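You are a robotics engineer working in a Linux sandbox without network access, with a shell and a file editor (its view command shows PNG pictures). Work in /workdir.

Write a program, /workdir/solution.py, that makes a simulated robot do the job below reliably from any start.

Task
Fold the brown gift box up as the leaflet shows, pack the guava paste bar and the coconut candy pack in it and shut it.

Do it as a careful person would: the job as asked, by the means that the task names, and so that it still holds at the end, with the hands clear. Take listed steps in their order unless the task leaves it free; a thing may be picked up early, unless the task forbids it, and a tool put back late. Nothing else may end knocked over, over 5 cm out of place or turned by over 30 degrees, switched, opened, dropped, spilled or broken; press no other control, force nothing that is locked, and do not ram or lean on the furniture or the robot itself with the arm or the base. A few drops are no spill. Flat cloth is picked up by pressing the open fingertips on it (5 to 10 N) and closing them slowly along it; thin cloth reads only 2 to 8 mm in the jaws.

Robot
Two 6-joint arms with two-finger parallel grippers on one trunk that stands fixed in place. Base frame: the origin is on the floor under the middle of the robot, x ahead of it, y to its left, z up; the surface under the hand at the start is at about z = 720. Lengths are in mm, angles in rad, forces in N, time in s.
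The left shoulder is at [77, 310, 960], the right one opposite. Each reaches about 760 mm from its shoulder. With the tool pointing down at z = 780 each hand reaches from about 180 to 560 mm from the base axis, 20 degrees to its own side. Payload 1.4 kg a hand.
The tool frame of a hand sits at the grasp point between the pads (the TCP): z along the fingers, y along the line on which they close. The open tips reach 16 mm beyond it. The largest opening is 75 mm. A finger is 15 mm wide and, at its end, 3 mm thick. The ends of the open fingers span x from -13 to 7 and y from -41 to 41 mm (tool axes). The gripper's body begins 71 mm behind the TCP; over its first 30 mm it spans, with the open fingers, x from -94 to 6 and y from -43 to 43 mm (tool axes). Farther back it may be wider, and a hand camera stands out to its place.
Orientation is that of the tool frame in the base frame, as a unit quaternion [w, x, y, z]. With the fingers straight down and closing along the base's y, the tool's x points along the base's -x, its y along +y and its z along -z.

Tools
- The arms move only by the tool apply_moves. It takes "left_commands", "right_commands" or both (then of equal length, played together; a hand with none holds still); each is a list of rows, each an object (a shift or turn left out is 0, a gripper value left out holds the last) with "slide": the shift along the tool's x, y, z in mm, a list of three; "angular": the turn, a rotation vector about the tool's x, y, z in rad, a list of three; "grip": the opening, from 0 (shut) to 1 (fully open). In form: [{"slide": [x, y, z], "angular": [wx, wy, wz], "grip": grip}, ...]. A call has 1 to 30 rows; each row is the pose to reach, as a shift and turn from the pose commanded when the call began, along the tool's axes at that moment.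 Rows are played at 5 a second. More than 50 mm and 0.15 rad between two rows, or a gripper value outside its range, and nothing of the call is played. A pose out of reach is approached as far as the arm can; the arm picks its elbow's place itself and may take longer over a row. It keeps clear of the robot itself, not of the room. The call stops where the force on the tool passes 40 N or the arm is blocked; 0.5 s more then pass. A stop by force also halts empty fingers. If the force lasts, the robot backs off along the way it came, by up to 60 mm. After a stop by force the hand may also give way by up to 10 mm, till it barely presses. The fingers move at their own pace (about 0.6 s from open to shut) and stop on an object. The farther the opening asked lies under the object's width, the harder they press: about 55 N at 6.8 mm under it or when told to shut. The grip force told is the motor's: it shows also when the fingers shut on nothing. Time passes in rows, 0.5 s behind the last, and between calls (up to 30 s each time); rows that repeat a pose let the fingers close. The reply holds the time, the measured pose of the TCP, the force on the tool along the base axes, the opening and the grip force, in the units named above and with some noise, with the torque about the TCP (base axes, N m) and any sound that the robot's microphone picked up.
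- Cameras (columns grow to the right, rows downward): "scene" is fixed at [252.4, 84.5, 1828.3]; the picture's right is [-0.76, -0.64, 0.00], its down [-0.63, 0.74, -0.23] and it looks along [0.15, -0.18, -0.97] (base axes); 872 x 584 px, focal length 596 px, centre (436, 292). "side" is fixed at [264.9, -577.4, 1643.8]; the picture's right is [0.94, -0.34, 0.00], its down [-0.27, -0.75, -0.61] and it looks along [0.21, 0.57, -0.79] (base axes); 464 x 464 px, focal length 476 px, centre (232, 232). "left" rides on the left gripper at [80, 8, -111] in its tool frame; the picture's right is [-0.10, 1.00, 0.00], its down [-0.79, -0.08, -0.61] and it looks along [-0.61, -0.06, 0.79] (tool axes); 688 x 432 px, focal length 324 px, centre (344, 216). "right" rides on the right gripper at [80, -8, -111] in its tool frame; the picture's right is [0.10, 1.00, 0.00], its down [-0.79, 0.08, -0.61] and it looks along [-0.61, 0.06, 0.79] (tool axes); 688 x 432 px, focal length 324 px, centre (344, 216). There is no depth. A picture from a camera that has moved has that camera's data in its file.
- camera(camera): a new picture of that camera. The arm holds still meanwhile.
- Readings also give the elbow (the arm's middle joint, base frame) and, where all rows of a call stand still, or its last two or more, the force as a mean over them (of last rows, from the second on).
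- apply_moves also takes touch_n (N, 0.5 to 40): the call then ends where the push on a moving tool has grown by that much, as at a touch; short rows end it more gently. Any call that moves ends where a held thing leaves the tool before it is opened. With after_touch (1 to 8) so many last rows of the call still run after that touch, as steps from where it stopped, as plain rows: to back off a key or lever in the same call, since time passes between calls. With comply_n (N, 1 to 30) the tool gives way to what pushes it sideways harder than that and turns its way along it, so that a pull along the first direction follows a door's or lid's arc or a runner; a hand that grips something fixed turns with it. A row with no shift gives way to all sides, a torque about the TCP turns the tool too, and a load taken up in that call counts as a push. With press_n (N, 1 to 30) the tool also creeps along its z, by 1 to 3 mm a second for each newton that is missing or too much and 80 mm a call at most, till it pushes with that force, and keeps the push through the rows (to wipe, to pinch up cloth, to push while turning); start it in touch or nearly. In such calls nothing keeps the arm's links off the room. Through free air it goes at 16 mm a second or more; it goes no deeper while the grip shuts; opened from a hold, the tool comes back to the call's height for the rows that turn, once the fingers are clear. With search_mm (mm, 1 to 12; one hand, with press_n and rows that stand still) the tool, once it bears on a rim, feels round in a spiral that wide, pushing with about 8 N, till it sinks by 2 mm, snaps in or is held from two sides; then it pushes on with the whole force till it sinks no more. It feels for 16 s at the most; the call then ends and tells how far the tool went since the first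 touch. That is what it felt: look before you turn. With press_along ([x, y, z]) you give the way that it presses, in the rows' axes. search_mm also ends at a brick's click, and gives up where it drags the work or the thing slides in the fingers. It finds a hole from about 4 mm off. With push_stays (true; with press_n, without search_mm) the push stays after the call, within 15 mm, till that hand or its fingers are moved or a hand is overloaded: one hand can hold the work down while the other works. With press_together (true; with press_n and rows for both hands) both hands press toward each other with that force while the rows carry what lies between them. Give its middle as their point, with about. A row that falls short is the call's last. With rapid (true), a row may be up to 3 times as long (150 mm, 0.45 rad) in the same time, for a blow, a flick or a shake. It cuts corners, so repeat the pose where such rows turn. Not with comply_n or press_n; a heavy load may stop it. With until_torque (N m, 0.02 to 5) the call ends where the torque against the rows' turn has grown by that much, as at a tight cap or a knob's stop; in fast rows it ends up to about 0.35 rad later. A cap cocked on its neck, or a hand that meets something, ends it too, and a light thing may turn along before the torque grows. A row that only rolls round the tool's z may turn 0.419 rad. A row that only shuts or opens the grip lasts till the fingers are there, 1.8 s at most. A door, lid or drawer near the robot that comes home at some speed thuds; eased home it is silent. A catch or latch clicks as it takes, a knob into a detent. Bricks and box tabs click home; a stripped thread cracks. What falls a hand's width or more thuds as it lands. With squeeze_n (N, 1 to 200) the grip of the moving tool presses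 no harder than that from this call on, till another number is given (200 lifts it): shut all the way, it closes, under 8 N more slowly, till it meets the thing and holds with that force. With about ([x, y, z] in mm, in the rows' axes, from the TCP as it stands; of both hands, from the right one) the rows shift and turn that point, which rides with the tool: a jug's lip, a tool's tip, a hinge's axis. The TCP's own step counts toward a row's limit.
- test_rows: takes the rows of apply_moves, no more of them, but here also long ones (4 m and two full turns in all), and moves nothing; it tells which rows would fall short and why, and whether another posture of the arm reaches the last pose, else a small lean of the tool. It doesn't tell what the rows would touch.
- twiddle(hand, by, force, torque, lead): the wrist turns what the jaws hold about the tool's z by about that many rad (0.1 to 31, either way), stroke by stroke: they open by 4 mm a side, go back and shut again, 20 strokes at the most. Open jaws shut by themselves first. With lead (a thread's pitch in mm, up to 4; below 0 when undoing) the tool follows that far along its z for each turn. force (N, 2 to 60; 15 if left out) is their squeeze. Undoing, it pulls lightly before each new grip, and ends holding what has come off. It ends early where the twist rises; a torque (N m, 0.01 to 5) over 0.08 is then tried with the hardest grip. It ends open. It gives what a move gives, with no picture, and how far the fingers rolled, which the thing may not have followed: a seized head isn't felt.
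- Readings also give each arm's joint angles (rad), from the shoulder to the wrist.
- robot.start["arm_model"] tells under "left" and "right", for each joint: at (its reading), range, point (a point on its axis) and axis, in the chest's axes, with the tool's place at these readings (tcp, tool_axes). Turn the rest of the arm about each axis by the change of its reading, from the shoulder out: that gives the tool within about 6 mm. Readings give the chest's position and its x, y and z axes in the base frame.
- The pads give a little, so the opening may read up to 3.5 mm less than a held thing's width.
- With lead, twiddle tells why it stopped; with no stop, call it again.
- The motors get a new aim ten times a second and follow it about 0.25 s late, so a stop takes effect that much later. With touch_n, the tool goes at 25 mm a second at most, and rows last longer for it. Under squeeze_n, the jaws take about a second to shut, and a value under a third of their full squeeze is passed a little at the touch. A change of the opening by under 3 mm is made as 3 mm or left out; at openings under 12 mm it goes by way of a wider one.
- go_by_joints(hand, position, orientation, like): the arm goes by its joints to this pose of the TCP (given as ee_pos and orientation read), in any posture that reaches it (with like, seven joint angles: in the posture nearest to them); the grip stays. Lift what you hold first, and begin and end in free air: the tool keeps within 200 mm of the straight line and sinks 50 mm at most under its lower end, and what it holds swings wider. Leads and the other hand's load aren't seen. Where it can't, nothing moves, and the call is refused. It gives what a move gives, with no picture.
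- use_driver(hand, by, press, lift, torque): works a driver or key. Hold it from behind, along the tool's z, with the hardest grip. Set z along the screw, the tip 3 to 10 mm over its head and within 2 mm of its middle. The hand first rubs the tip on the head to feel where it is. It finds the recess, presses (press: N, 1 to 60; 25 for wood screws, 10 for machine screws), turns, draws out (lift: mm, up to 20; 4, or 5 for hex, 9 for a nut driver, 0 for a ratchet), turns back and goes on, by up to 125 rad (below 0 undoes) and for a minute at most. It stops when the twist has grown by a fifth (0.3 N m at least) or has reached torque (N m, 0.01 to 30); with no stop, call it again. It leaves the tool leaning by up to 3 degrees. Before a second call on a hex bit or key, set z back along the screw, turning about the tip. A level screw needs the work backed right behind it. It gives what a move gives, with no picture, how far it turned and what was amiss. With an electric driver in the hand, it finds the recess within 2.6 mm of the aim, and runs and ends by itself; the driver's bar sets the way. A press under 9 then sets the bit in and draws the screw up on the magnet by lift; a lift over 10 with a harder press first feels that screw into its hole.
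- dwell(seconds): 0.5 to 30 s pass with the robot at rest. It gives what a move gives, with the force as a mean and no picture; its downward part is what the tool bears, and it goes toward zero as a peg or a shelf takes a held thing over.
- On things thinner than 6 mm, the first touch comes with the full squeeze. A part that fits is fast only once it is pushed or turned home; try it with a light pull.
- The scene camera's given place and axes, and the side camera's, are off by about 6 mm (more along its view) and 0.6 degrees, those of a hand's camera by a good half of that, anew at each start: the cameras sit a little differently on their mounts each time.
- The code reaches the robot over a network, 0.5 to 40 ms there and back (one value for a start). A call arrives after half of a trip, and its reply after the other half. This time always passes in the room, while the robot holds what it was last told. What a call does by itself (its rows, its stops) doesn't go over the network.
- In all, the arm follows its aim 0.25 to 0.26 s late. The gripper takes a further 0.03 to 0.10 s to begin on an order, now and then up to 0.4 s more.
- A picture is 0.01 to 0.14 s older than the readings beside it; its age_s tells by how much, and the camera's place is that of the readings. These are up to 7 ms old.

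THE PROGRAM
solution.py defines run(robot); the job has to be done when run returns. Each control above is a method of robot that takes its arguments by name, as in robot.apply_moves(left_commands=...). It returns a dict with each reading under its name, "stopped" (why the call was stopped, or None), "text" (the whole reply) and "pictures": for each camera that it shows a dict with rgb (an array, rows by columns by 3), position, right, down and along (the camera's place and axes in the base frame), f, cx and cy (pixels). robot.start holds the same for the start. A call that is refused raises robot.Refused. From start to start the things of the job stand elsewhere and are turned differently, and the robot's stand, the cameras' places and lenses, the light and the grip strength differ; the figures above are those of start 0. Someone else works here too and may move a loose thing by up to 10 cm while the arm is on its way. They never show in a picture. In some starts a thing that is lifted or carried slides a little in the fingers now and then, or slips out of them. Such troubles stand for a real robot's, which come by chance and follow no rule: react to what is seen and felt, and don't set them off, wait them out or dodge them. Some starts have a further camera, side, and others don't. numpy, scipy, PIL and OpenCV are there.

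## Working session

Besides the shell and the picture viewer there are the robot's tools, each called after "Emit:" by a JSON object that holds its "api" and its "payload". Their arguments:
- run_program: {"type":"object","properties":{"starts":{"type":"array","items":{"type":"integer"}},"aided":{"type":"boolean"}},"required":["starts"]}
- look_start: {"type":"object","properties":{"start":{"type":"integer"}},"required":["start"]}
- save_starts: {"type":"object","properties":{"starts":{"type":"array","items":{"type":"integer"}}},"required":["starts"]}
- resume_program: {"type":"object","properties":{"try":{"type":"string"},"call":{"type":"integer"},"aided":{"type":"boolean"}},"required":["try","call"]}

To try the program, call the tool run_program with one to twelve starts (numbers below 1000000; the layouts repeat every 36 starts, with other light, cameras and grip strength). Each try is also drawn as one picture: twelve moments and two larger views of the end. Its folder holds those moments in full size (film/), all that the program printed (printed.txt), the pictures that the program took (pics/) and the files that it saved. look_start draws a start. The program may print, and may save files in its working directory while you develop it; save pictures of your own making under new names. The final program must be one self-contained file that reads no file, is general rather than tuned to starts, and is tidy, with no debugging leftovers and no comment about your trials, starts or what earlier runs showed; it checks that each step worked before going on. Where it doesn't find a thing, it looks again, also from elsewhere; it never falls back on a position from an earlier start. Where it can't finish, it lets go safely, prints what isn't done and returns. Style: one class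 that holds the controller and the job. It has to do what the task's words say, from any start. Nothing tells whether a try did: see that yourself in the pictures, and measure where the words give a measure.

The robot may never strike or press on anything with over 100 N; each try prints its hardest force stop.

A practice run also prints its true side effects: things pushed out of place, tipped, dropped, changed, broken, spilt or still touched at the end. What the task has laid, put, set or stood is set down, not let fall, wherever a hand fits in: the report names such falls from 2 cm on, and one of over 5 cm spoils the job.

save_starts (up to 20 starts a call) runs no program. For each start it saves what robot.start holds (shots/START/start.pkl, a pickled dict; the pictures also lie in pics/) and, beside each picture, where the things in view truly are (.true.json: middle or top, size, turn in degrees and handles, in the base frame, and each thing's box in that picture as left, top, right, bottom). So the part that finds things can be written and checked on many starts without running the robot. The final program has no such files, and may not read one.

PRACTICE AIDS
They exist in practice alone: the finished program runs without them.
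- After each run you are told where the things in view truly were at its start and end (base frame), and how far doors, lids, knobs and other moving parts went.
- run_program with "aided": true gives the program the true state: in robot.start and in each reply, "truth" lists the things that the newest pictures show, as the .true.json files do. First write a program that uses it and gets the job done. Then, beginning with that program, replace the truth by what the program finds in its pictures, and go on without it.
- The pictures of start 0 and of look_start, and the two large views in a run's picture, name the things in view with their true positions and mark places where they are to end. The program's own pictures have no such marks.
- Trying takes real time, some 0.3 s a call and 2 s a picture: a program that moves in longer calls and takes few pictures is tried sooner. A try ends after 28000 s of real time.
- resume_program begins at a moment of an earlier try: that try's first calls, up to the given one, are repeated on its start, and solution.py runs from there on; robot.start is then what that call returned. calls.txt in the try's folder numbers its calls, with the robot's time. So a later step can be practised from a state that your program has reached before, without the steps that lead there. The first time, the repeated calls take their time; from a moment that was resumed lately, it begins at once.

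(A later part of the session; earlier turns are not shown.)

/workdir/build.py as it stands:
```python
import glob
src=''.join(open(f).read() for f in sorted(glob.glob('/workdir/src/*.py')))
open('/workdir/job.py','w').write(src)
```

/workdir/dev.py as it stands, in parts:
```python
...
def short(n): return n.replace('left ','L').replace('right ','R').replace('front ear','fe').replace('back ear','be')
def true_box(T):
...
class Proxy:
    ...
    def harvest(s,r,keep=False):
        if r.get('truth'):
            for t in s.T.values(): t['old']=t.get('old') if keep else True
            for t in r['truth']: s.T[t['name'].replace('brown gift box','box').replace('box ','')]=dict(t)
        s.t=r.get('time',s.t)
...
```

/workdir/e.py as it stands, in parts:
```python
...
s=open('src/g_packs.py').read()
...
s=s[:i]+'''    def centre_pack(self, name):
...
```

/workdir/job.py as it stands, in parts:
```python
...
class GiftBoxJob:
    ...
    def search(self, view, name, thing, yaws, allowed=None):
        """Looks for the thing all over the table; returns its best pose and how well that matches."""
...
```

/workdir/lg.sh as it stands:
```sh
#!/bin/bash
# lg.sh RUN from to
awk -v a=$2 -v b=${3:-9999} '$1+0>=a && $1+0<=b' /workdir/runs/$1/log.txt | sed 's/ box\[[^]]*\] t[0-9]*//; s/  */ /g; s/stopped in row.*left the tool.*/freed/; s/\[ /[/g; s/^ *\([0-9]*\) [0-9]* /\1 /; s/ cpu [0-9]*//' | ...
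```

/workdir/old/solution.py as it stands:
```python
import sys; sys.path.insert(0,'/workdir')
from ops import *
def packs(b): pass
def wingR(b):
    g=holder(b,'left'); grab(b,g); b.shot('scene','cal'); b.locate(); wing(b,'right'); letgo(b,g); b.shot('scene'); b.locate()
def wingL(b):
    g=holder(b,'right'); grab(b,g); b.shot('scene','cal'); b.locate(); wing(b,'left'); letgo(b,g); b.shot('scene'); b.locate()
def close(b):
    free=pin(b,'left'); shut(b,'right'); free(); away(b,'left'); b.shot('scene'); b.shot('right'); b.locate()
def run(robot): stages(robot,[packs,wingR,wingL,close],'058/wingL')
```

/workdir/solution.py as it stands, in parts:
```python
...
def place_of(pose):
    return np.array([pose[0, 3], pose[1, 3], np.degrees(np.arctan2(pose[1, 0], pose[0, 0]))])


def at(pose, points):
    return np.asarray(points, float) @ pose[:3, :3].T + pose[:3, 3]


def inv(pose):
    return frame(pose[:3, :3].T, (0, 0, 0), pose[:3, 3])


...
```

View /workdir/v/ends104.png

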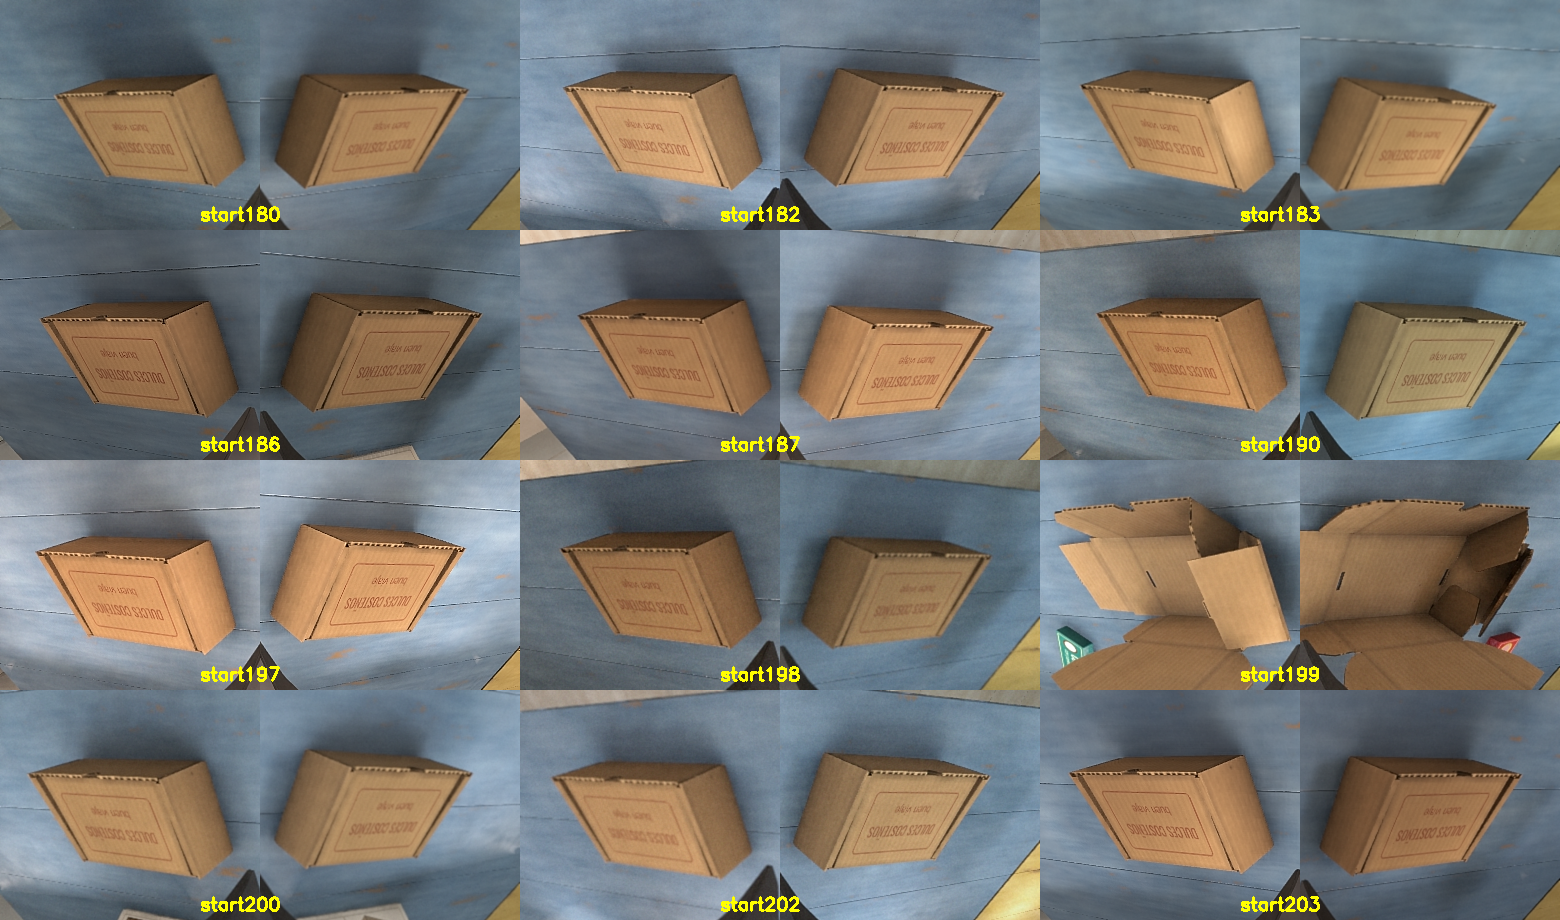

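```bash
cd /workdir && awk '$1+0>=285' runs/104_start199/calls.txt | cut -c1-110 | grep -v "camera" | head -100; ls runs/104_start199/pics | tail -70 | grep png | tr '\n' ' '; cat pics.py
```

```text
285 442.4 s apply_moves
286 443.3 s apply_moves
287 444.3 s apply_moves
288 445.2 s apply_moves
289 446.6 s apply_moves
290 447.9 s apply_moves
291 451.3 s apply_moves
292 452.7 s apply_moves
293 454.0 s apply_moves
294 455.9 s apply_moves
295 457.2 s apply_moves
296 458.5 s apply_moves
297 459.8 s apply_moves
298 461.2 s apply_moves
299 462.7 s apply_moves
300 464.0 s apply_moves
301 465.3 s apply_moves
302 466.6 s apply_moves
303 468.0 s apply_moves
304 469.3 s apply_moves
305 470.6 s apply_moves
306 472.9 s apply_moves
307 474.2 s apply_moves
308 477.8 s apply_moves
309 482.7 s apply_moves
310 485.9 s apply_moves
313 490.0 s apply_moves
316 493.9 s apply_moves
317 496.7 s apply_moves
318 501.0 s apply_moves
319 507.6 s apply_moves
320 508.5 s apply_moves
321 509.8 s apply_moves
322 511.5 s apply_moves
323 513.0 s apply_moves
324 514.6 s apply_moves
325 515.3 s apply_moves
326 516.0 s apply_moves
327 516.7 s apply_moves
328 520.6 s apply_moves
329 522.3 s apply_moves
332 525.0 s apply_moves
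333 529.9 s apply_moves
334 530.9 s apply_moves
335 531.9 s apply_moves
336 532.8 s apply_moves
337 533.7 s apply_moves
338 534.6 s apply_moves
339 535.5 s apply_moves
340 536.5 s apply_moves
341 537.4 s apply_moves
342 538.8 s apply_moves
343 540.1 s apply_moves
344 541.5 s apply_moves
345 544.5 s apply_moves
346 545.8 s apply_moves
347 547.1 s apply_moves
348 548.4 s apply_moves
349 549.9 s apply_moves
350 551.2 s apply_moves
351 552.5 s apply_moves
352 553.8 s apply_moves
353 555.5 s apply_moves
354 556.9 s apply_moves
355 558.2 s apply_moves
356 559.5 s apply_moves
357 560.8 s apply_moves
358 562.1 s apply_moves
359 564.0 s apply_moves
360 566.1 s apply_moves
361 568.2 s apply_moves
364 574.9 s apply_moves
367 577.2 s apply_moves
368 579.9 s apply_moves
369 584.2 s apply_moves
370 590.8 s apply_moves
371 591.7 s apply_moves
372 593.0 s apply_moves
373 594.7 s apply_moves
374 596.3 s apply_moves
375 597.8 s apply_moves
376 598.7 s apply_moves
377 599.4 s apply_moves
378 600.3 s apply_moves
379 604.3 s apply_moves
380 606.0 s apply_moves
383 608.7 s apply_moves
384 613.7 s apply_moves
385 614.8 s apply_moves
386 615.7 s apply_moves
387 616.6 s apply_moves
388 617.5 s apply_moves
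389 618.5 s apply_moves
390 619.4 s apply_moves
391 620.3 s apply_moves
392 621.2 s apply_moves
393 622.6 s apply_moves
394 624.0 s apply_moves
395 625.3 s apply_moves
396 628.5 s apply_moves
234_scene.png 235_right.png 244_scene.png 245_left.png 247_scene.png 248_left.png 265_scene.png 266_left.png 268_scene.png 269_left.png 285_scene.png 286_left.png 288_scene.png 289_left.png 305_scene.png 306_left.png 342_scene.png 343_left.png 345_scene.png 346_left.png 362_scene.png 363_left.png 395_scene.png 396_left.png 398_scene.png 399_left.png 415_scene.png 416_left.png 449_scene.png 450_left.png 454_scene.png 455_right.png 456_scene.png 457_left.png 458_right.png import sys,glob,numpy as np,cv2,util
from PIL import Image
d=sys.argv[1]; ims=[]
for n in sys.argv[3:]:
    f=glob.glob(f'runs/{d}/pics/{int(n):03d}_*.png')[0]; im=np.array(Image.open(f).convert('RGB').resize((516,330))); cv2.putText(im,f.split('/')[-1][:-4],(5,18),0,.6,(255,255,0),2); ims.append(im)
util.sheet(ims,int(sys.argv[2]),'a')
```

```bash
cd /workdir && python pics.py 104_start199 3 266 269 286 289 306 343 346 363 396 && sed -n '/def hinge/,$p' src/e_blank.py | sed -n '1,12p' && sed -n '/def holder/,$p' src/e_blank.py | head -120
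```

```text
    def hinge(self, name, angle=None, box=None, **others):
        """The frame on a crease: x along it, y out along the panel, z off the panel's inner face."""
        box = box or self.box
        angles = {**box['angles'], **others, **({} if angle is None else {name: angle})}
        _, point, (x, y), _ = BOX['panels'][name]
        panel = self.frames({**box, 'angles': angles})[BOX['names'].index(name)]
        return panel @ frame(np.array([(y, x, 0), (-x, y, 0), (0, 0, 1)], float), (*point, 0))

    def on_box(self, rotation, point, anchor=TIP):
        return self.box['pose'] @ frame(rotation, point, anchor)

    def angle(self, name):
    def holder(self):
        return self.grasp and self.grasp['hand']

    def wall_pose(self, angle, pitch=None, height=0, grasp=None):
        """The holding hand's pose for an angle of the front wall."""
        grasp = grasp or self.grasp
        rotation = self.hinge('front', pitch or angle, grasp['box'])[:3, :3] @ grasp['rotation']
        return frame(rotation, at(self.hinge('front', angle, grasp['box']), grasp['point']) + (0, 0, height), TIP)

    def wall_key(self, angle, weight=0, height=0, rows=1, width=0):
        hand = self.holder()
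        pose = self.bearing(hand, self.wall_pose(angle, height=height), weight)
        return self.chain(hand, self.ik(hand, pose)[0] + self.grasp['give'])[0], width, rows

    def work_wall(self, *keys, step=8):
        """Moves the holding hand; the box follows it."""
        hand = self.holder()
        self.move(hand, *keys, step=step)
        if not 0.8 < self.opening(hand) < 5:
            raise Setback('the front wall is not in the fingers')
        crease = self.pose[hand] @ self.grasp['crease']
        yaw = place_of(crease)[2] + 180
        self.box['pose'] = on_table(*crease[:2, 3] + 51.5 * cos_sin(yaw + 90), yaw)

    def grip_wall(self, hand):
        """Grips the front wall's rim and stands the wall upright."""
        s, angle = SIGN[hand], self.angle('front')
        sideways = abs(self.offset_from(self.work_place())[2]) > 55
        along, flip, beta = (-20 * s, -s, 5 * s) if sideways else (-52 * s, s, 29 * s)
        pitch = angle if sideways else max(angle, min(angle + 20, 60))
        width = 24 + 0.8 * (pitch - angle)
        grasp = dict(hand=hand, box=self.box, give=0, point=(along, 46 if angle > 80 else 42, 0),
                     rotation=rz(beta) @ axes((0, -1, 0), (0, 0, -flip)))
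        self.travel(hand, backed(self.wall_pose(angle, pitch, grasp=grasp), 55), width)
        self.look_again(hand)
        angle = self.angle('front')
        pose = self.wall_pose(angle, pitch, grasp=grasp)
        self.track(hand, (backed(pose, 25), width), (pose, width), step=12)
        self.grasp = dict(grasp, box=dict(self.box))
        self.grasp['crease'] = inv(self.wall_pose(angle)) @ self.hinge('front', 0)
        self.move(hand, (self.wall_pose((angle + pitch) / 2, pitch), width / 2, 2), (self.wall_pose(pitch), 0, 6),
                  squeeze_n=200)
        self.work_wall(*[self.wall_key(a, 6) for a in np.linspace(pitch, 90, 2 + int(abs(90 - pitch) / 10))], step=20)
        self.expect(front=89)

    def carry_box(self, place):
        """Drags the box by its front wall."""
        hand, box = self.holder(), self.grasp['box']
        start = place_of(box['pose'])
        change = np.r_[place[:2] - start[:2], wrap(place[2] - start[2])]
        keys = []
        for share in np.linspace(0, 1, 7)[1:]:
            box['pose'] = on_table(*start + share * change)
            keys.append(self.wall_key(85, 2))
        self.work_wall(*keys, self.wall_key(85, height=1.5, rows=3), step=10)
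        for _ in range(2):
            self.grasp['give'] += self.ik(hand, self.wall_pose(85, height=1.5))[0] - self.q[hand]
            self.work_wall(self.wall_key(85, height=1.5, rows=4))

    def release_box(self):
        hand = self.holder()
        if hand:
            locked = bool(self.latched)
            angle, width = (89, 26) if locked else (55, 36)
            self.move(hand, self.wall_key(89 if locked else 85, 2, rows=3))
            self.grasp['give'] *= locked
            self.move(hand, self.wall_key(angle, 1), self.wall_key(angle, rows=4, width=width),
                      (backed(self.wall_pose(angle), 60), width), step=15)
            self.grasp = None
            self.expect(front=89 if locked else 46)
            self.withdraw(hand)
            self.observe(hand, unsure=['front'])

    def hold_box(self, hand):
        """Has this hand hold the box down at the work place."""
        if self.holder() == hand:
            return
        self.release_box()
        goal = self.work_place()
        if abs(self.offset_from(goal)[2]) > 55:
            self.grip_wall(hand)
            self.carry_box(np.r_[min(goal[0] + 15, self.flat_place()[0] + 60), 0, 270 + 32 * SIGN[hand]])
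            self.release_box()
        self.grip_wall(hand)
        if not self.lies_at(goal, 14, 4):
            self.carry_box(goal)
        self.work_wall(self.wall_key(90, 20, rows=5))
        self.observe(OTHER[hand])
```

View /workdir/v/a.png

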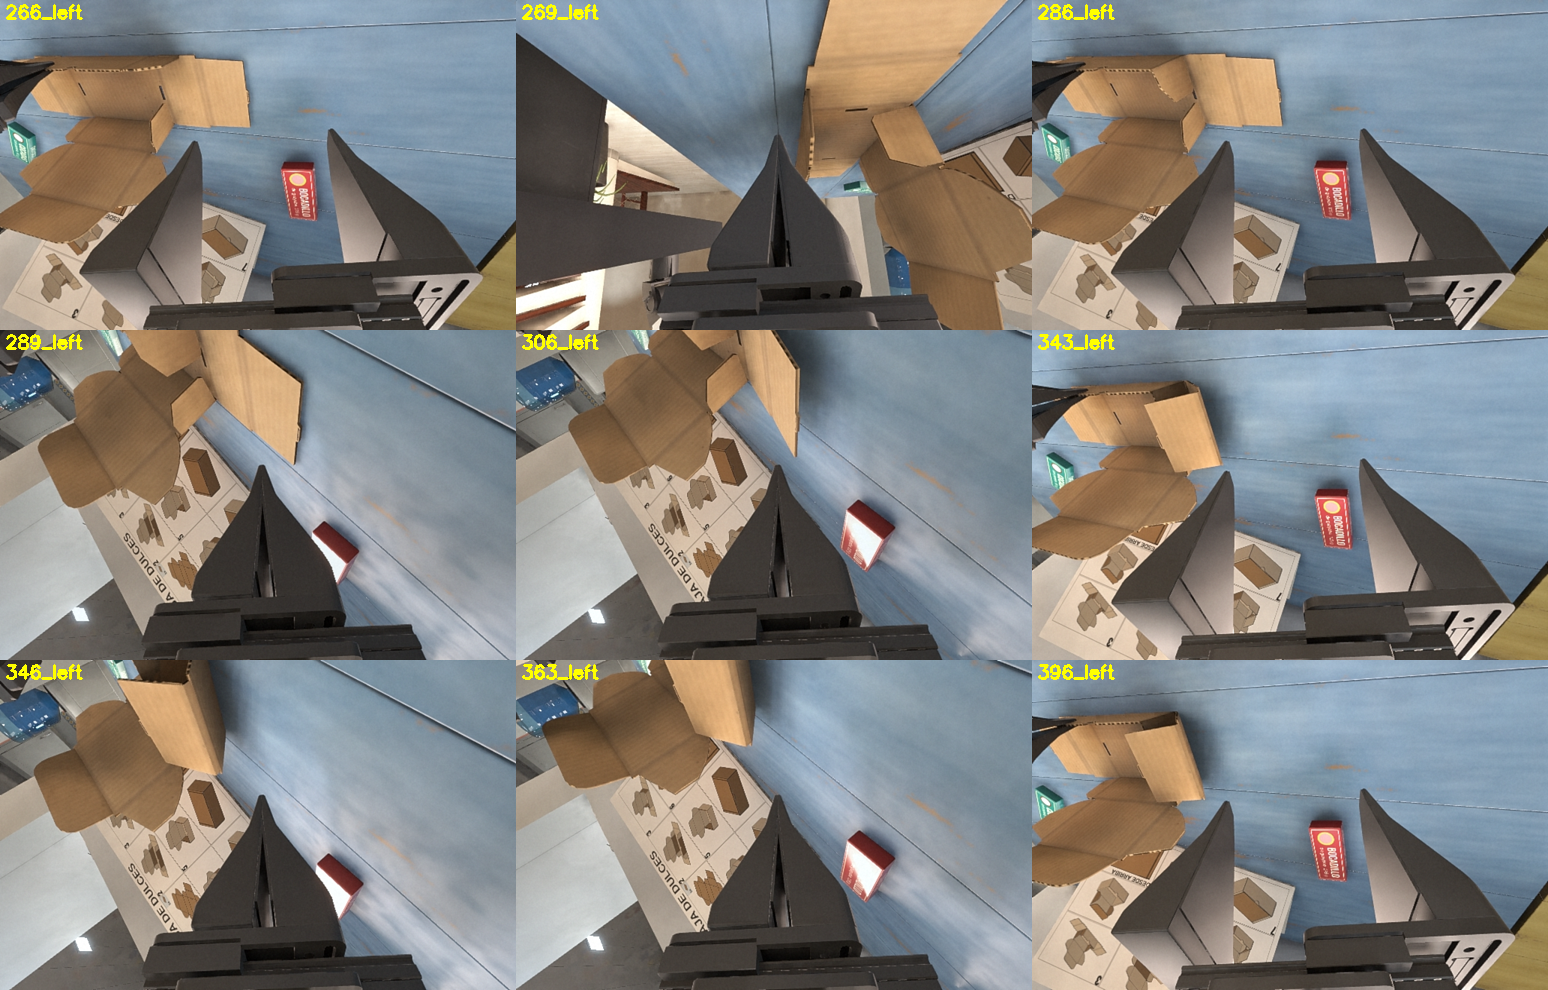

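```bash
cd /workdir && cat go.sh && ./go.sh "verbose=('build_side',),shots=('scene',),stop='right back ear'" && cat solution.py
```

```text
#!/bin/bash
cd /workdir; python build.py; cat > solution.py <<EOT
import sys; sys.path.insert(0,'/workdir')
import dev
def run(robot): dev.main(robot,$1)
EOT
import sys; sys.path.insert(0,'/workdir')
import dev
def run(robot): dev.main(robot,verbose=('build_side',),shots=('scene',),stop='right back ear')
```

Emit:
{"api": "run_program", "payload": {"starts": [199], "aided": true}}

```text
start 199: the program ran to its end; ended at 460 s after 331 calls; force stops 2, the hardest at 40 N; side effects: sweets box front is still touched; picture: runs/105_start199/film.png
truly, at the start (base frame, mm): brown gift box middle [337.0, 17.0, 721.0], turned -71.0 degrees; guava paste bar middle [584.0, 294.0, 730.0], turned 7.0 degrees; brown gift box inside top [341.0, 19.0, 723.0], turned -71.0 degrees; coconut candy pack middle [570.0, -366.0, 729.0], turned -40.0 degrees; brown gift box left inner wall middle [276.0, 196.0, 721.0], turned to -0.0 degrees (shut 90.0, open 0.0); brown gift box left wall top middle [287.0, 164.0, 721.0], turned to -0.0 degrees (shut 90.0, open 0.0); brown gift box left outer wall middle [298.0, 131.0, 721.0], turned to -0.0 degrees (shut 90.0, open 0.0); brown gift box left back ear middle [379.0, 145.0, 721.0], turned to 0.0 degrees (shut 90.0, open 0.0); brown gift box right inner wall middle [398.0, -161.0, 721.0], turned to -0.0 degrees (shut 90.0, open 0.0); brown gift box left lid wing middle [460.0, 165.0, 721.0], turned to 0.0 degrees (shut 90.0, open 0.0)
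truly, at the end (base frame, mm): brown gift box middle [422.0, -5.0, 722.0], turned -89.0 degrees; guava paste bar middle [584.0, 294.0, 730.0], turned 7.0 degrees; brown gift box inside top [426.0, -5.0, 723.0], turned -89.0 degrees; coconut candy pack middle [570.0, -366.0, 729.0], turned -40.0 degrees; brown gift box right front ear middle [371.0, -114.0, 752.0], turned to 0.1 degrees (shut 90.0, open 0.0); brown gift box front wall middle [370.0, -6.0, 753.0], turned to 88.2 degrees (shut 90.0, open 0.0); brown gift box right outer wall middle [424.0, -125.0, 722.0], turned to 0.4 degrees (shut 90.0, open 0.0); brown gift box right wall top middle [424.0, -160.0, 722.0], turned to -0.0 degrees (shut 90.0, open 0.0); brown gift box back wall middle [474.0, -5.0, 753.0], turned to 89.2 degrees (shut 90.0, open 0.0); brown gift box right back ear middle [487.0, -109.0, 751.0], turned to -31.0 degrees (shut 90.0, open 0.0); brown gift box right lid wing middle [486.0, -105.0, 833.0], turned to -1.3 degrees (shut 90.0, open 0.0); brown gift box lid middle [485.0, -5.0, 834.0], turned to -10.6 degrees (shut 90.0, open 0.0); brown gift box right inner wall middle [424.0, -194.0, 722.0], turned to 0.0 degrees (shut 90.0, open 0.0); brown gift box left front ear middle [392.0, 79.0, 752.0], turned to 89.4 degrees (shut 90.0, open 0.0); brown gift box left inner wall middle [422.0, 76.0, 753.0], turned to 84.5 degrees (shut 90.0, open 0.0); brown gift box left wall top middle [422.0, 80.0, 784.0], turned to 94.8 degrees (shut 90.0, open 0.0)
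truly, parts that move: brown gift box left inner wall turns from 90 (shut) to 0 (open) degrees: -0 at the start, -0 to 109.4 on the way, 84.5 at the end; brown gift box left wall top turns from 90 (shut) to 0 (open) degrees: -0 at the start, -0 to 99.5 on the way, 94.8 at the end; brown gift box left outer wall turns from 90 (shut) to 0 (open) degrees: -0 at the start, -0 to 90.4 on the way, 89.6 at the end; brown gift box left back ear turns from 90 (shut) to 0 (open) degrees: 0 at the start, -64.5 to 146.4 on the way, 89.4 at the end; brown gift box right inner wall turns from 90 (shut) to 0 (open) degrees: -0 at the start, -0 to -0 on the way, 0 at the end; brown gift box left lid wing turns from 90 (shut) to 0 (open) degrees: 0 at the start, 0 to 0 on the way, 0 at the end; brown gift box right wall top turns from 90 (shut) to 0 (open) degrees: -0 at the start, -0.1 to -0 on the way, -0 at the end; brown gift box left front ear turns from 90 (shut) to 0 (open) degrees: -0 at the start, -0 to 152.2 on the way, 89.4 at the end
Trying again to turn the blank: a move was stopped: stopped in row 19 (right hand): the force on the tool passed its limit at 40 N (the readings are from after the stop); the commanded pose is now the measured one.
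Trying again to fold the front panel: a move was stopped: stopped in row 6 (left hand): the force on the tool passed its limit at 40 N (the readings are from after the stop); the commanded pose is now the measured one.
```

```bash
cd /workdir && W=190 ./lg.sh 105_start199 0 175 | grep -v " pack " | head -60; echo; W=170 ./lg.sh 105_start199 240 340 | head -70
```

```text
0 ## find the blank
3 obs explore/calibrate [347.7 24.1 -71.5] err[11.1 6.3 -0.5] 
18 tips left [3.1 3.1 -6.2]
34 tips right [3.5 -0.3 -2.9]
36 obs explore/calibrate [347.7 24.1 -71.5] err[11.1 6.3 -0.5] 
36 adjust 0s l0.6 l1.7 l1.0 l1.3 l2.6 r0.7 r2.5 r0.8 r0.7 r1.7 s13.1
36 left [1.1 -0.7 0.3 0.7 4. 1. ] [4.4 -3.1 -1.1] [0.1 -0.7 -0.2] [0. 0. -0.] [0.2 -0.2 -0. ]
36 right [0.2 -0.8 0.4 -0.8 -0.2 -1.4] [-1.2 4.2 -2.8] [-0.1 -0.7 0. ] [-0. -0. -0.] [-0.1 -0.1 -0. ]
36 box err [-3.8 -4. 0. ] scene [1. 8.5 4.7] [-0.4 -0.1 -0.5]
36 table {'front': 224.0, 'sides': [-608.0, 592.0], 'leaflet': [632.0, -204.0, 236.0]}
36 ## turn the blank
39 obs place_blank/stroke/look_again [331.7 20.4 -71. ] err[-4.7 3.2 -0. ] 
41 !! ['stopped in row 19 (right hand): the force on the tool passed its limit at 40 N (the readings are from after the stop); the commanded pose is now the m']
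41 SETBACK a move was stopped: stopped in row 19 (right hand): the force on the tool passed its limit at 40 N (the readings are from after the stop); the commanded pose is now the measured o
47 obs place_blank/recover/back_off [331.6 22.8 -36.6] l[-1. 2.3 -0.2] r[0.9 -2.8 -1. ] err[-4.5 2.4 0.4] 
47 ## turn the blank
50 obs place_blank/stroke/look_again [331.6 22.9 -36.6] err[-4.9 2.7 0.1] 
57 obs place_blank/stroke [363. -5.9 -9.2] err[-5. 2.8 0. ] 
57 ## turn the blank
60 obs place_blank/stroke/look_again [362.7 -5.8 -9.3] err[-5.3 2.7 0.1] 
67 obs place_blank/stroke [372.1 -7.9 -4.7] err[-4.9 2.6 0.1] 
67 ## calibrate the arms
68 obs calibrate [372.1 -7.9 -4.7] err[-4.9 2.6 0.1] 
113 obs calibrate [372.1 -8. -4.6] err[-4.9 3. 0.4] 
113 adjust 1s l1.4 l0.9 l1.1 l1.0 l0.9 l0.8 l2.2 r1.0 r1.0 r0.6 r1.6 r1.3 r0.3 r2.1 s4.6
113 left [0.9 0. -0.7 1.4 4. 0.6] [3.4 -1.6 -2.7] [-0.3 -0.6 -0.1] [-0.1 -0. -0.1] [0.1 -0.4 -0. ]
113 right [0. -0.6 -0.1 -0.5 -0.1 -1.5] [-1. 3.1 -3.1] [0. -0.6 0. ] [-0.2 -0.1 -0.1] [-0.2 -0.1 0. ]
113 box err [-3.5 2.7 0.3] scene [1.9 7.4 5.5] [-0.4 -0.1 -0.4]
113 ## fold the front panel
117 obs pinch_up/look_again [374. -8.2 -4.7] l[0.2 0.4 1.3] err[-3. 2.3 0. ] 
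119 !! ['stopped in row 6 (left hand): the force on the tool passed its limit at 40 N (the readings are from after the stop); the commanded pose is now the mea']
119 SETBACK a move was stopped: stopped in row 6 (left hand): the force on the tool passed its limit at 40 N (the readings are from after the stop); the commanded pose is now the measured on
124 obs recover/back_off [374. -6.5 -5. ] l[0.8 1.1 1. ] r[0.2 -1.8 -0.3] err[-3.3 2.5 0.1] 
124 ## fold the front panel
128 obs pinch_up/look_again [374.4 -6.7 -5. ] l[-0.8 -0.3 1.1] err[-2.8 2.3 0.1] 
138 obs pinch_up [375.5 -1.9 -5.3] l[1. 1.1 1.1] r[0.3 0.7 0.7] err[-3.5 2.9 -0. ] front=26
138 ## fold the tuck panel
142 obs pinch_up/look_again [375.6 -1.9 -5.3] l[-1.2 -1. 2.5] err[-3.4 2.9 -0. ] front=26
152 obs pinch_up [374.9 -4.5 -5. ] l[0.8 1.1 1. ] r[0.2 1.2 1.1] err[-3.4 2.8 0.1] front=26 tuck=20
152 ## fold the back panel
157 obs raise_back/look_again [374.8 -4.6 -5.1] l[0.1 -0.2 0.5] r[-0.1 1. -0.1] err[-3.4 2.7 0.1] front=26 tuck=20

247 obs fold_ear [422.3 -0. -90.6] l[0.1 -0.3 2.5] err[-4.2 3.5 -0.2] Lbe=85 Lfe=89(-3) front=90 back=78 lid=-9 Rbe=-32
247 ## lock the left side wall
250 obs build_side/raise_side/look_again [422.3 -0. -90.6] l[0.5 -1.9 0.4] err[-4.2 3.5 -0.3] Lfe=89 front=90 back=78 Rbe=-32
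252 . work_wall r[57. -54.4 70.8] lag[-0.5 -2.7 1.5] w2.5 Lfe=89 front=76 back=85 Rbe=-32 Rwing=-1
254 . raise_side l[-193.1 -22. 13.8] lag[5. -3.2 7.7] w0.0 Linner=2 Lstrip=3 Louter=5 Lbe=85 front=78 Rbe=-31
256 . work_wall r[62.9 -67.4 37.1] lag[57.8 -72.8 -48.3] w2.5 Linner=5 Lstrip=5 Louter=8 front=78
258 . raise_side l[-251.9 -6.7 69.5] lag[-0.2 0.2 3.4] w0.0 Linner=1 Lstrip=1 lid=-9
260 . raise_side l[-251.1 -8.4 86.4] lag[-1. 1.9 5. ] w0.0 
262 . work_wall r[56.2 -50.7 39.4] lag[48.5 -56.5 -44.9] w2.5 front=88
265 . straighten_back l[-75.5 85.3 18.5] lag[-0.5 -1.1 0.9] w0.0 Louter=18
267 . straighten_back l[-75.8 62.9 26.1] lag[-0.3 1.3 5.6] w0.0 
269 . straighten_back l[-76.7 59.5 32.3] lag[0.5 0.3 5.6] w0.0 back=89
271 . straighten_back l[-76.4 59.3 32.7] lag[0.7 -2. 5.6] w0.0 back=90
273 . straighten_back l[-76.1 57.9 32.5] lag[0.7 -2.4 5.8] w0.0 back=92
275 . straighten_back l[-156. 74.9 61.3] lag[-0.2 1.3 4.8] w0.0 
278 obs build_side/raise_side/look_again [419.5 -4.5 -91.1] l[0.6 -1.3 1.5] err[-4.1 3.5 -0. ] Lfe=89(-3) front=88 back=92 lid=-9 Rbe=-31(-3)
280 . raise_side l[-190.5 -13.3 21.8] lag[0.1 -1.9 2.5] w0.0 
282 . raise_side l[-101.9 -13.9 75.3] lag[1.3 -1.3 4.1] w59.6 Linner=4 Lstrip=5 Louter=89 Lbe=89 back=90
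284 . roll_side l[-93. -14.3 74.2] lag[3.6 -1.8 3.9] w64.6 Linner=10 Lstrip=13 Louter=90
286 . roll_side l[-85.6 -14.7 71.2] lag[4. -1.6 3.8] w64.4 Linner=13 Lstrip=27
288 . roll_side l[-79.4 -14.8 66.6] lag[4.1 -1.4 4.3] w61.6 Lstrip=44
290 . roll_side l[-72.6 -13.6 63.4] lag[1.2 -1.6 3.2] w58.5 Lstrip=59
292 . roll_side l[-69.4 -12.4 58.5] lag[-1.4 -1.8 2.7] w55.4 Linner=11 Lstrip=73
294 . roll_side l[-68.2 -11.7 54.5] lag[-3.1 -1.4 1.1] w50.6 Linner=10 Lstrip=85
296 . roll_side l[-68.7 -8.3 50.9] lag[-3.7 -3.1 -1.4] w46.1 Lstrip=97 Louter=89
298 . roll_side l[-70.9 -6.1 47.4] lag[-3.5 -5. -4.1] w36.7 Linner=20 Lstrip=99 Louter=90 Lfe=90
300 . roll_side l[-73.6 -5.1 43.6] lag[-3.5 -5.7 -6.4] w29.9 Linner=37
302 . squeeze_side l[-73.4 1.5 26.5] lag[-4.3 -6.6 -3.9] w29.9 Linner=54
304 . squeeze_side l[-73.3 2.6 15.3] lag[-4.5 -8.2 -3.9] w29.9 Linner=60
306 . squeeze_side l[-78.7 1.9 16. ] lag[-3.5 -4.1 2.9] w17.6 Linner=98 Lstrip=73 Lfe=90
307 !! ['freed
309 . squeeze_side l[-85.3 -3.6 19.7] lag[-4.3 -1.1 4.6] w14.0 Linner=109 Lstrip=69
311 . squeeze_side l[-85.6 -3.7 20.1] lag[-4.4 0.7 4.8] w14.2 
313 . squeeze_side l[-91.1 -3.6 19.7] lag[-32.6 -9.2 -3.8] w14.0 Lstrip=71
315 . squeeze_side l[-91.6 -4. 18.9] lag[-37.1 -19.9 -11.7] w14.0 Linner=103 Lstrip=77
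317 . squeeze_side l[-92.2 -6. 16.1] lag[-41.6 -29.1 -17. ] w14.0 Linner=101 Lstrip=79
319 . squeeze_side l[-92. -8.7 12.4] lag[-47. -37.8 -20.9] w14.2 
320 !! ['heard: click']
321 . squeeze_side l[-91.9 -13.6 6.6] lag[-52.4 -44.4 -22.1] w14.2 Linner=100 Lstrip=80
323 . squeeze_side l[-77.4 -6.1 18. ] lag[1.7 3.8 3.4] w30.1 Linner=99
325 . squeeze_side l[-74.7 -5.4 93.4] lag[-1.1 2.9 2.8] w30.1 
328 . seat_side l[-70.5 -3.5 91.2] lag[-1.5 1.3 0.7] w0.0 Linner=84 Lstrip=95
331 obs build_side [418.5 -1.7 -89.5] l[1.5 0.7 2.1] err[-3.9 3.9 0. ] Linner=84(+8) Lstrip=95(-7) Lfe=89 front=88 back=89 lid=-11 Rbe=-31(-3)
331 END
```

```bash
cd /workdir && awk '$1+0>=262 && $1+0<=312 {printf "%s:%s%s ", $1,$2,($4=="apply_moves"?"":"("$4")")}' runs/104_start199/calls.txt; ls runs/104_start199; sed -n '/def pinch_up/,/def raise_back/p' src/e_blank.py; sed -n '/def stroke(/,/def pinch_up/p' src/e_blank.py | head -70
```

```text
262:400.1 263:402.8 264:407.2 265:413.7 266:414.6 267:415.9 268:417.7 269:419.2 270:420.7 271:421.6 272:422.4 273:423.1 274:427.0 275:428.8 276:428.8(camera) 277:428.8(camera) 278:431.4 279:436.4 280:437.3 281:438.2 282:439.1 283:440.0 284:441.0 285:442.4 286:443.3 287:444.3 288:445.2 289:446.6 290:447.9 291:451.3 292:452.7 293:454.0 294:455.9 295:457.2 296:458.5 297:459.8 298:461.2 299:462.7 300:464.0 301:465.3 302:466.6 303:468.0 304:469.3 305:470.6 306:472.9 307:474.2 308:477.8 309:482.7 310:485.9 311:485.9(camera) 312:486.0(camera) calls.txt
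film
film.png
pics
printed.txt
solution.py
    def pinch_up(self, name):
        """Pinches a flat panel between its edge and its crease, and tips it up."""
        hand, s = self.lead, SIGN[self.lead]
        along, flip, top, span = {'front': (-40 * s, s, 50, 62.5), 'tuck': (0, -s, 42, 58.0)}[name]
        wide = min(OPEN, span + 14)
        inset = wide - span - 6

        def key(height, tilt, width, inset, weight=0, share=0.0, rows=1, squeeze=0):
            rotation = rx(tilt) @ ry(-3 * flip) @ axes((0, 0, -1), (0, flip, 0))
            pose = self.hinge(name, 0) @ frame(rotation, (along, -inset, height), finger(-flip, width))
            return self.bearing(hand, pose, weight, finger(flip, (2 * share - 1) * width)), width - squeeze, rows

        self.travel(hand, key(70, -2.5, wide, inset)[0], wide)
        self.move(hand, key(22, -2.5, wide, inset, rows=5))
        self.look_again(hand)
        self.move(hand, key(10, -2.5, wide, inset), key(1, -2.5, wide, inset, rows=4),
                  key(1, -2.5, wide, inset, 18, 0.3, rows=5), step=5)
        widths = list(np.arange(wide - 3, span - 5.6, -3))
        self.move(hand, *[key(1, -2.5, width, min(inset, width - span + 2.5), 18, 0.3)
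                          for width in widths + widths[-1:]])
        # The inner fingertip holds by friction, so a weak pinch calls for more weight on it.
        weight, squeeze = (21, 1) if self.last[f'{hand}_grasp_force'] > 8 else (24, 4)
        self.move(hand, *[key(1 + 3 * cos_sin(tilt)[1], tilt, span - 4.5, -3, weight, rows=2, squeeze=squeeze)
                          for tilt in np.linspace(0, top, top // 6 + 1)])
        self.wait(3)
        self.move(hand, (self.aim[hand], OPEN, 3))
        self.move(hand, key(2, top, OPEN, 3), key(6, top - 6, OPEN, 9), key(8, 8, OPEN, 9), key(80, 8, OPEN, 5))
        self.expect(**{name: 0.45 * top})
        self.withdraw(hand)
        self.observe(*HANDS, unsure=[name])

    def raise_back(self):
    def stroke(self):
        """Slides and turns the blank under one fingertip of each hand."""
        for length in (1, 0.6, 0.3):
            path = self.stroke_path(length)
            holds = self.stroke_holds(path)
            if holds:
                break
        else:
            raise Setback('the blank is out of reach')

        tracks = {hand: np.array([at(pose, (*spot, 3)) for pose in path]) for hand, (spot, _) in holds.items()}

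        def keys(*stages):
            result = {hand: [] for hand in HANDS}
            for (hand, track), (k, height, press, drag, rows) in itertools.product(tracks.items(), stages):
                pose = frame(holds[hand][1], track[k] + (0, 0, height), TIP)
                heading = unit(np.gradient(track, axis=0))[k]
                weight = min(10, 68 / norm((self.pushing(hand, pose, 0.5 * heading - (0, 0, 1)) - pose)[:3, 3]))
                force = weight * (drag * heading - (0, 0, press))
                result[hand].append((self.pushing(hand, pose, force), 0, rows))
            return result

        for hand, ((pose, *_),) in keys((0, 45, 0, 0, 1)).items():
            self.travel(hand, pose, 0)
        self.look_again()
        self.move_hands(keys((0, 12, 0, 0, 1), (0, 0, 0, 0, 3), (0, 0, 1, 0, 3)))
        goals = {hand: at(self.pose[hand], TIP) + track[-1] - track[0] for hand, track in tracks.items()}
        self.move_hands(keys(*[(k, 0, 1, 0.5, 1) for k in range(9)]), step=15)
        for _ in range(2):
            for hand, track in tracks.items():
                track += np.clip(goals[hand] - at(self.pose[hand], TIP), -15, 15) * (1, 1, 0)
            self.move_hands(keys((8, 0, 1, 0.5, 3)))
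        for hand, track in tracks.items():
            track[-1, :2] = at(self.pose[hand], TIP)[:2]
        self.move_hands(keys((8, 0, 0, 0, 3), (8, 70, 0, 0, 1)))
        self.box['pose'] = path[-1]
        self.withdraw(*HANDS)
        self.observe()

    def pinch_up(self, name):
```

```bash
cd /workdir && ls runs/104_start199/film | tr '\n' ' '; cat > probe.py <<'EOF'
import sys; sys.path.insert(0,'/workdir')
def run(robot):
    import dev,pickle,numpy as np
    p=dev.Proxy(robot)
    for c in ('scene','left','right'): p.harvest(robot.camera(camera=c),keep=True)
    B,A=dev.true_box(p.T); s=robot.start
    print(dev.place_of(B),p.T['box']['tilt'],{dev.short(k):round(v) for k,v in A.items()})
    for h in dev.HANDS: print(h,dev.at(dev.inv(B),s[h+'_ee_pos']),s[h+'_width'],s[h+'_grasp_force'],s[h+'_ft_force'])
EOF
cp probe.py solution.py
```

```text
00_0s.png 01_58s.png 02_90s.png 03_162s.png 04_230s.png 05_324s.png 06_365s.png 07_429s.png 08_490s.png 09_606s.png 10_661s.png 11_673s.png 
```

Emit:
{"api": "resume_program", "payload": {"try": "104_start199", "call": 290, "aided": true}}

```text
start 199: the program ran to its end; ended at 448 s after 3 calls; force stops 1, the hardest at 40 N; side effects: sweets box front is still touched; sweets box left inner is still touched; picture: runs/106_start199/film.png
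truly, at the start (base frame, mm): brown gift box middle [337.0, 17.0, 721.0], turned -71.0 degrees; guava paste bar middle [584.0, 294.0, 730.0], turned 7.0 degrees; brown gift box inside top [341.0, 19.0, 723.0], turned -71.0 degrees; coconut candy pack middle [570.0, -366.0, 729.0], turned -40.0 degrees; brown gift box left inner wall middle [276.0, 196.0, 721.0], turned to -0.0 degrees (shut 90.0, open 0.0); brown gift box left wall top middle [287.0, 164.0, 721.0], turned to -0.0 degrees (shut 90.0, open 0.0); brown gift box left outer wall middle [298.0, 131.0, 721.0], turned to -0.0 degrees (shut 90.0, open 0.0); brown gift box left back ear middle [379.0, 145.0, 721.0], turned to 0.0 degrees (shut 90.0, open 0.0); brown gift box right inner wall middle [398.0, -161.0, 721.0], turned to -0.0 degrees (shut 90.0, open 0.0); brown gift box left lid wing middle [460.0, 165.0, 721.0], turned to 0.0 degrees (shut 90.0, open 0.0)
truly, at the end (base frame, mm): brown gift box middle [428.0, -7.0, 721.0], turned -91.0 degrees; guava paste bar middle [584.0, 294.0, 730.0], turned 7.0 degrees; brown gift box inside top [432.0, -7.0, 723.0], turned -91.0 degrees; coconut candy pack middle [570.0, -366.0, 729.0], turned -40.0 degrees; brown gift box left inner wall middle [430.0, 65.0, 759.0], turned to 97.6 degrees (shut 90.0, open 0.0); brown gift box left outer wall middle [430.0, 82.0, 753.0], turned to 89.0 degrees (shut 90.0, open 0.0); brown gift box left front ear middle [399.0, 79.0, 753.0], turned to 89.4 degrees (shut 90.0, open 0.0); brown gift box left wall top middle [430.0, 79.0, 786.0], turned to 62.4 degrees (shut 90.0, open 0.0); brown gift box left back ear middle [466.0, 78.0, 756.0], turned to 89.1 degrees (shut 90.0, open 0.0); brown gift box right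 front ear middle [373.0, -114.0, 752.0], turned to 0.0 degrees (shut 90.0, open 0.0); brown gift box front wall middle [375.0, -6.0, 753.0], turned to 86.9 degrees (shut 90.0, open 0.0); brown gift box right outer wall middle [426.0, -127.0, 722.0], turned to 0.4 degrees (shut 90.0, open 0.0); brown gift box back wall middle [487.0, -8.0, 752.0], turned to 76.5 degrees (shut 90.0, open 0.0); brown gift box left lid wing middle [508.0, 92.0, 831.0], turned to 0.1 degrees (shut 90.0, open 0.0); brown gift box right wall top middle [426.0, -162.0, 722.0], turned to -0.0 degrees (shut 90.0, open 0.0); brown gift box right back ear middle [489.0, -115.0, 750.0], turned to -10.8 degrees (shut 90.0, open 0.0)
truly, parts that move: brown gift box left inner wall turns from 90 (shut) to 0 (open) degrees: -0 at the start, -0 to 97.6 on the way, 97.6 at the end; brown gift box left wall top turns from 90 (shut) to 0 (open) degrees: -0 at the start, -0 to 74.7 on the way, 62.4 at the end; brown gift box left outer wall turns from 90 (shut) to 0 (open) degrees: -0 at the start, -0 to 90.4 on the way, 89 at the end; brown gift box left back ear turns from 90 (shut) to 0 (open) degrees: 0 at the start, -29.9 to 138.2 on the way, 89.1 at the end; brown gift box right inner wall turns from 90 (shut) to 0 (open) degrees: -0 at the start, -0 to -0 on the way, 0 at the end; brown gift box left lid wing turns from 90 (shut) to 0 (open) degrees: 0 at the start, 0 to 0.1 on the way, 0.1 at the end; brown gift box right wall top turns from 90 (shut) to 0 (open) degrees: -0 at the start, -0.1 to -0 on the way, -0 at the end; brown gift box left front ear turns from 90 (shut) to 0 (open) degrees: -0 at the start, -0 to 152.4 on the way, 89.4 at the end
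[428.5  -7.  -91. ] 0 {'Linner': 98, 'Louter': 89, 'Lfe': 89, 'Lstrip': 62, 'Lbe': 89, 'Rfe': 0, 'front': 87, 'Router': 0, 'back': 76, 'Lwing': 0, 'Rstrip': 0, 'Rbe': -11}
left [-73.7  -7.9  29.3] 29.9 0.6 [0.1, -1.3, 2.4]
right [ 60.2 -59.3  54.2] 2.5 53.9 [-0.4, 0.1, 19.7]
```

```bash
cd /workdir && sed -n '/def raise_back/,/def holder/p' src/e_blank.py; python - <<'EOF'
import glob,re
for f in sorted(glob.glob('runs/*/log.txt'))[-60:]:
    L=open(f).read().split('\n'); out=[]
    for l in L:
        m=re.search(r'obs (\S+).* back=(\d+)(\([-+]\d+\))?',l)
        if m and (m[1].endswith('raise_back') or 'raise_side' in m[1] or m[1].endswith('fold_ear')): out.append(m[1].split('/')[0][:6].replace('raise_','RB').replace('fold_e','e').replace('build_','B')+m[2]+(m[3] or ''))
    if len(out)>3: print(f.split('/')[1],*out[:7])
EOF
```

```text
    def raise_back(self):
        """One hand pins the floor; the other ploughs under the lid and bends the back wall far over."""
        hand, helper, s = self.lead, OTHER[self.lead], SIGN[self.lead]

        def pin(height, weight=0, rows=1):
            pose = self.on_box(lean(90, 48, -90 * s), (0, -26 - 1.11 * height, 3 + height))
            return self.bearing(helper, pose, weight), 0, rows

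        def key(point, tilt=63, force=(0, 0), rows=1):
            crease = self.hinge('back', 0)
            pose = crease @ frame(rx(-tilt) @ axes((0, 0, -1), (0, -s, 0)), (0, *point), TIP)
            return self.pushing(hand, pose, crease[:3, :3] @ (0, *force)), 0, rows

        def arc(angle, force=0, rows=1, radius=54):
            return key(radius * cos_sin(angle) + 3 * cos_sin(angle - 90), 63 - 0.3 * max(angle - 70, 0),
                       -force * cos_sin(angle - 78), rows)

        self.travel(helper, pin(50)[0], 0)
        self.travel(hand, key((260, 60), 50)[0], 0)
        self.look_again(*HANDS)
        self.move(helper, pin(12), pin(0, rows=3), pin(0, 26, rows=6))
        self.move(hand, key((250, 20), 53), key((235, 5), 54), key((195, 5), 57))
        self.move(hand, key((150, 30)), key((115, 70)), step=12)
        self.track(hand, *[arc(angle, radius=radius) for angle, radius in
                           ((48, 112), (62, 96), (76, 82), (90, 70), (104, 60), (117, 55), (128, 54))], gain=0.8)
        for angle, force in ((135, 5), (141, 10), (147, 14), (151, 17), (155, 20), (158, 23), (161, 26), (163, 30)):
            self.move(hand, arc(angle, force, 4))
            _, out, up = at(inv(self.hinge('back', 0)) @ self.pose[hand], TIP)
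            if np.degrees(np.arctan2(up, out)) > 150:
                break
        self.wait(4)
        self.move(hand, arc(150, rows=5), *map(arc, (140, 125, 110, 95, 80, 70)), key((80, 45)),
                  key((150, 60), 55), step=12)
        self.move(helper, pin(0, rows=5), pin(80))
        ears = [f'{side} back ear' for side in HANDS]
        self.expect(back=89, lid=-4, **dict.fromkeys(ears, -24))
        self.withdraw(*HANDS)
        self.observe(*HANDS, unsure=['back', 'lid', *ears])

    # ---- Holding the box by its front wall.

    def holder(self):
083_start37 RB88 e80 e80 B80 B87 e89 e89
083_start39 RB93 e80 e80 B80 B88 e89 e89
083_start41 RB94 e86 B86 B94 e78(+11) e78(+11) B78(+11)
083_start44 RB93 e80 e80 B80 B88 e89 e89
083_start45 RB91 e78 e78 B78 B91 e89 e89
083_start47 RB93 e80 e80 B80 B88 e89 e89
083_start48 RB93 e80 e80 B80 B88 e89 e89
083_start49 RB93 e80 e80 B80 B89 e89 e89
083_start50 RB93 e80 e80 B80 B89 e89 e89
083_start51 RB87(-4) e74 e74 B74 B88 e89 e89
083_start52 RB93 e80 e80 B80 B90 e90 e90
083_start57 RB94 e80 e80 B80 B88 e89 e89
086_start39 RB93 e80 e80 B80 B88 e89 e89
086_start56 RB94 e80 e80 B80 B89 e89 e89
086_start58 RB94 e80 e80 B80 B90 e90 e90
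086_start59 RB88 e73 e73 B73 B86 e89 e89
086_start61 RB41(+8) RB93 e80(-8) e80 B80 B90 B90
086_start63 RB93 e80 e80 B80 B88 e89 e89
086_start64 RB87 e72 e72 B72 B87 e89 e89
086_start68 RB94 e80 e80 B80 B88 e89 e89
086_start69 RB89 e74 e74 B74 B86 e89 e89
086_start70 RB92 e79 e79 B79 B92 e90 e90
086_start71 RB93 e80 e80 B80 B87 e89 e89
096_start101 RB93 e80 e80 B80 B89 e89 e89
096_start102 RB94 e80 e80 B80 B90 e89 e89
096_start72 RB94 e80 e80 B80 B92 e91 e91
096_start74 RB93 e80 e80 B80 B91 e90 e90
096_start78 RB94 e80 e80 B80 B88 e89 e89
096_start82 RB93 e80 e80 B80 B90 e89 e89
096_start89 RB93(-3) e80 e80 B80 B92 e90 e90
096_start90 RB88 e76 e76 B76 B88 e89 e89
096_start91 RB87 e73 e73 B73 B88 e89 e89
096_start96 RB93 e80 e80 B80 B87 e89 e89
096_start98 RB93 e80 e80 B80 B89 e89 e89
101_start165 RB94 e80 e80 B80 B90 e90 e90
105_start199 RB92 e78 e78 B78 B92
```

```bash
cd /workdir && awk '$1+0>=145 && $1+0<=200 {printf "%s:%s%s ", $1,$2,($4=="apply_moves"?"":"("$4")")}' runs/104_start199/calls.txt; echo; sed -n '/def stroke_holds/,/def stroke(/p' src/e_blank.py; W=150 ./lg.sh 105_start199 157 200 | head
```

```text
145:220.8 146:224.3 147:225.9 148:225.9(camera) 149:226.0(camera) 150:226.0(camera) 151:228.2 152:229.7 153:229.7(camera) 154:229.8(camera) 155:233.3 156:235.2 157:239.0 158:242.5(dwell) 159:243.8 160:247.5 161:249.1 162:249.1(camera) 163:249.2(camera) 164:249.2(camera) 165:252.2 166:253.9 167:253.9(camera) 168:254.0(camera) 169:254.1(camera) 170:257.4 171:259.3 172:261.9 173:263.8 174:265.3 175:266.6 176:267.8 177:268.9 178:269.8 179:270.9 180:272.2 181:273.6 182:274.9 183:276.2 184:277.5 185:282.1(dwell) 186:288.2 187:291.3 188:293.2 189:293.3(camera) 190:293.3(camera) 191:293.4(camera) 192:296.6 193:296.6(camera) 194:296.7(camera) 195:297.9 196:298.9 197:301.0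 198:304.7 199:308.3 200:309.6 
    def stroke_holds(self, path):
        """For each hand, a spot on the blank to press on and a lean that suit the whole stroke."""
        options = {hand: [] for hand in HANDS}
        for spot in STROKE_SPOTS:
            track = np.array([at(pose, (*spot, 3)) for pose in path[::4]])
            if track[:, 0].min() < self.table['front'] + 22 or self.distance(self.box, track[:1] - (0, 0, 2)) > 3:
                continue
            for hand, s in SIGN.items():
                for azimuth, tilt, roll in ((80, 22, 90), (80, 22, 0), (40, 35, 0)):
                    rotation = lean(s * azimuth, tilt, s * roll)
                    margin = self.reachable(hand, [frame(rotation, point, TIP) for point in track[::2]], 0)
                    if margin > 10:
                        options[hand].append((spot, rotation, track, min(margin, 40)))

        def merit(pair):
            left, right = pair
            return min(left[3], right[3]) + min((left[2] - right[2])[:, 1].min(), 220)

        for pair in sorted(itertools.product(*options.values()), key=merit, reverse=True)[:12]:
            gaps = []
            for k in range(3):
                a, b = (self.balls(hand, self.posture(hand, frame(rotation, track[k], TIP))[0], 0)
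                        for hand, (_, rotation, track, _) in zip(HANDS, pair))
                gaps.append(ball_gap(a, b))
            if min(gaps) > 30 and norm(np.subtract(pair[0][0], pair[1][0])) > 120:
                return {hand: option[:2] for hand, option in zip(HANDS, pair)}
        return None

    def stroke(self):
157 obs raise_back/look_again [374.8 -4.6 -5.1] l[0.1 -0.2 0.5] r[-0.1 1. -0.1] err[-3.4 2.7 0.1] front=26 tuck=20
179 obs raise_back [375. -3.9 -5. ] l[-0.2 -0.5 1.1] r[-0.5 1.1 0.7] err[-3.3 3.3 0.1] Lbe=-33(+3) front=26 back=92 lid=-10 Rbe=-33 tuck=16
179 ## fold the left back ear panel
182 obs hold_box/grip_wall/look_again [375. -3.5 -5. ] r[-0.8 -2.8 -2. ] err[-3.2 3.8 0.1] front=26(-3) back=92 lid=-10 Rbe=-33
194 obs fold_ear/hold_box/release_box [440.4 5.5 -57.7] r[-1.7 0.3 1.5] err[-3.6 3.5 0.3] Lbe=-33 lid=-9 tuck=16(+3)
197 obs hold_box/grip_wall/look_again [440. 5.6 -57.8] r[-1.2 0.5 0.8] err[-3.7 3.5 -0. ] front=45 back=88 lid=-9 Rbe=-33 tuck=16
```

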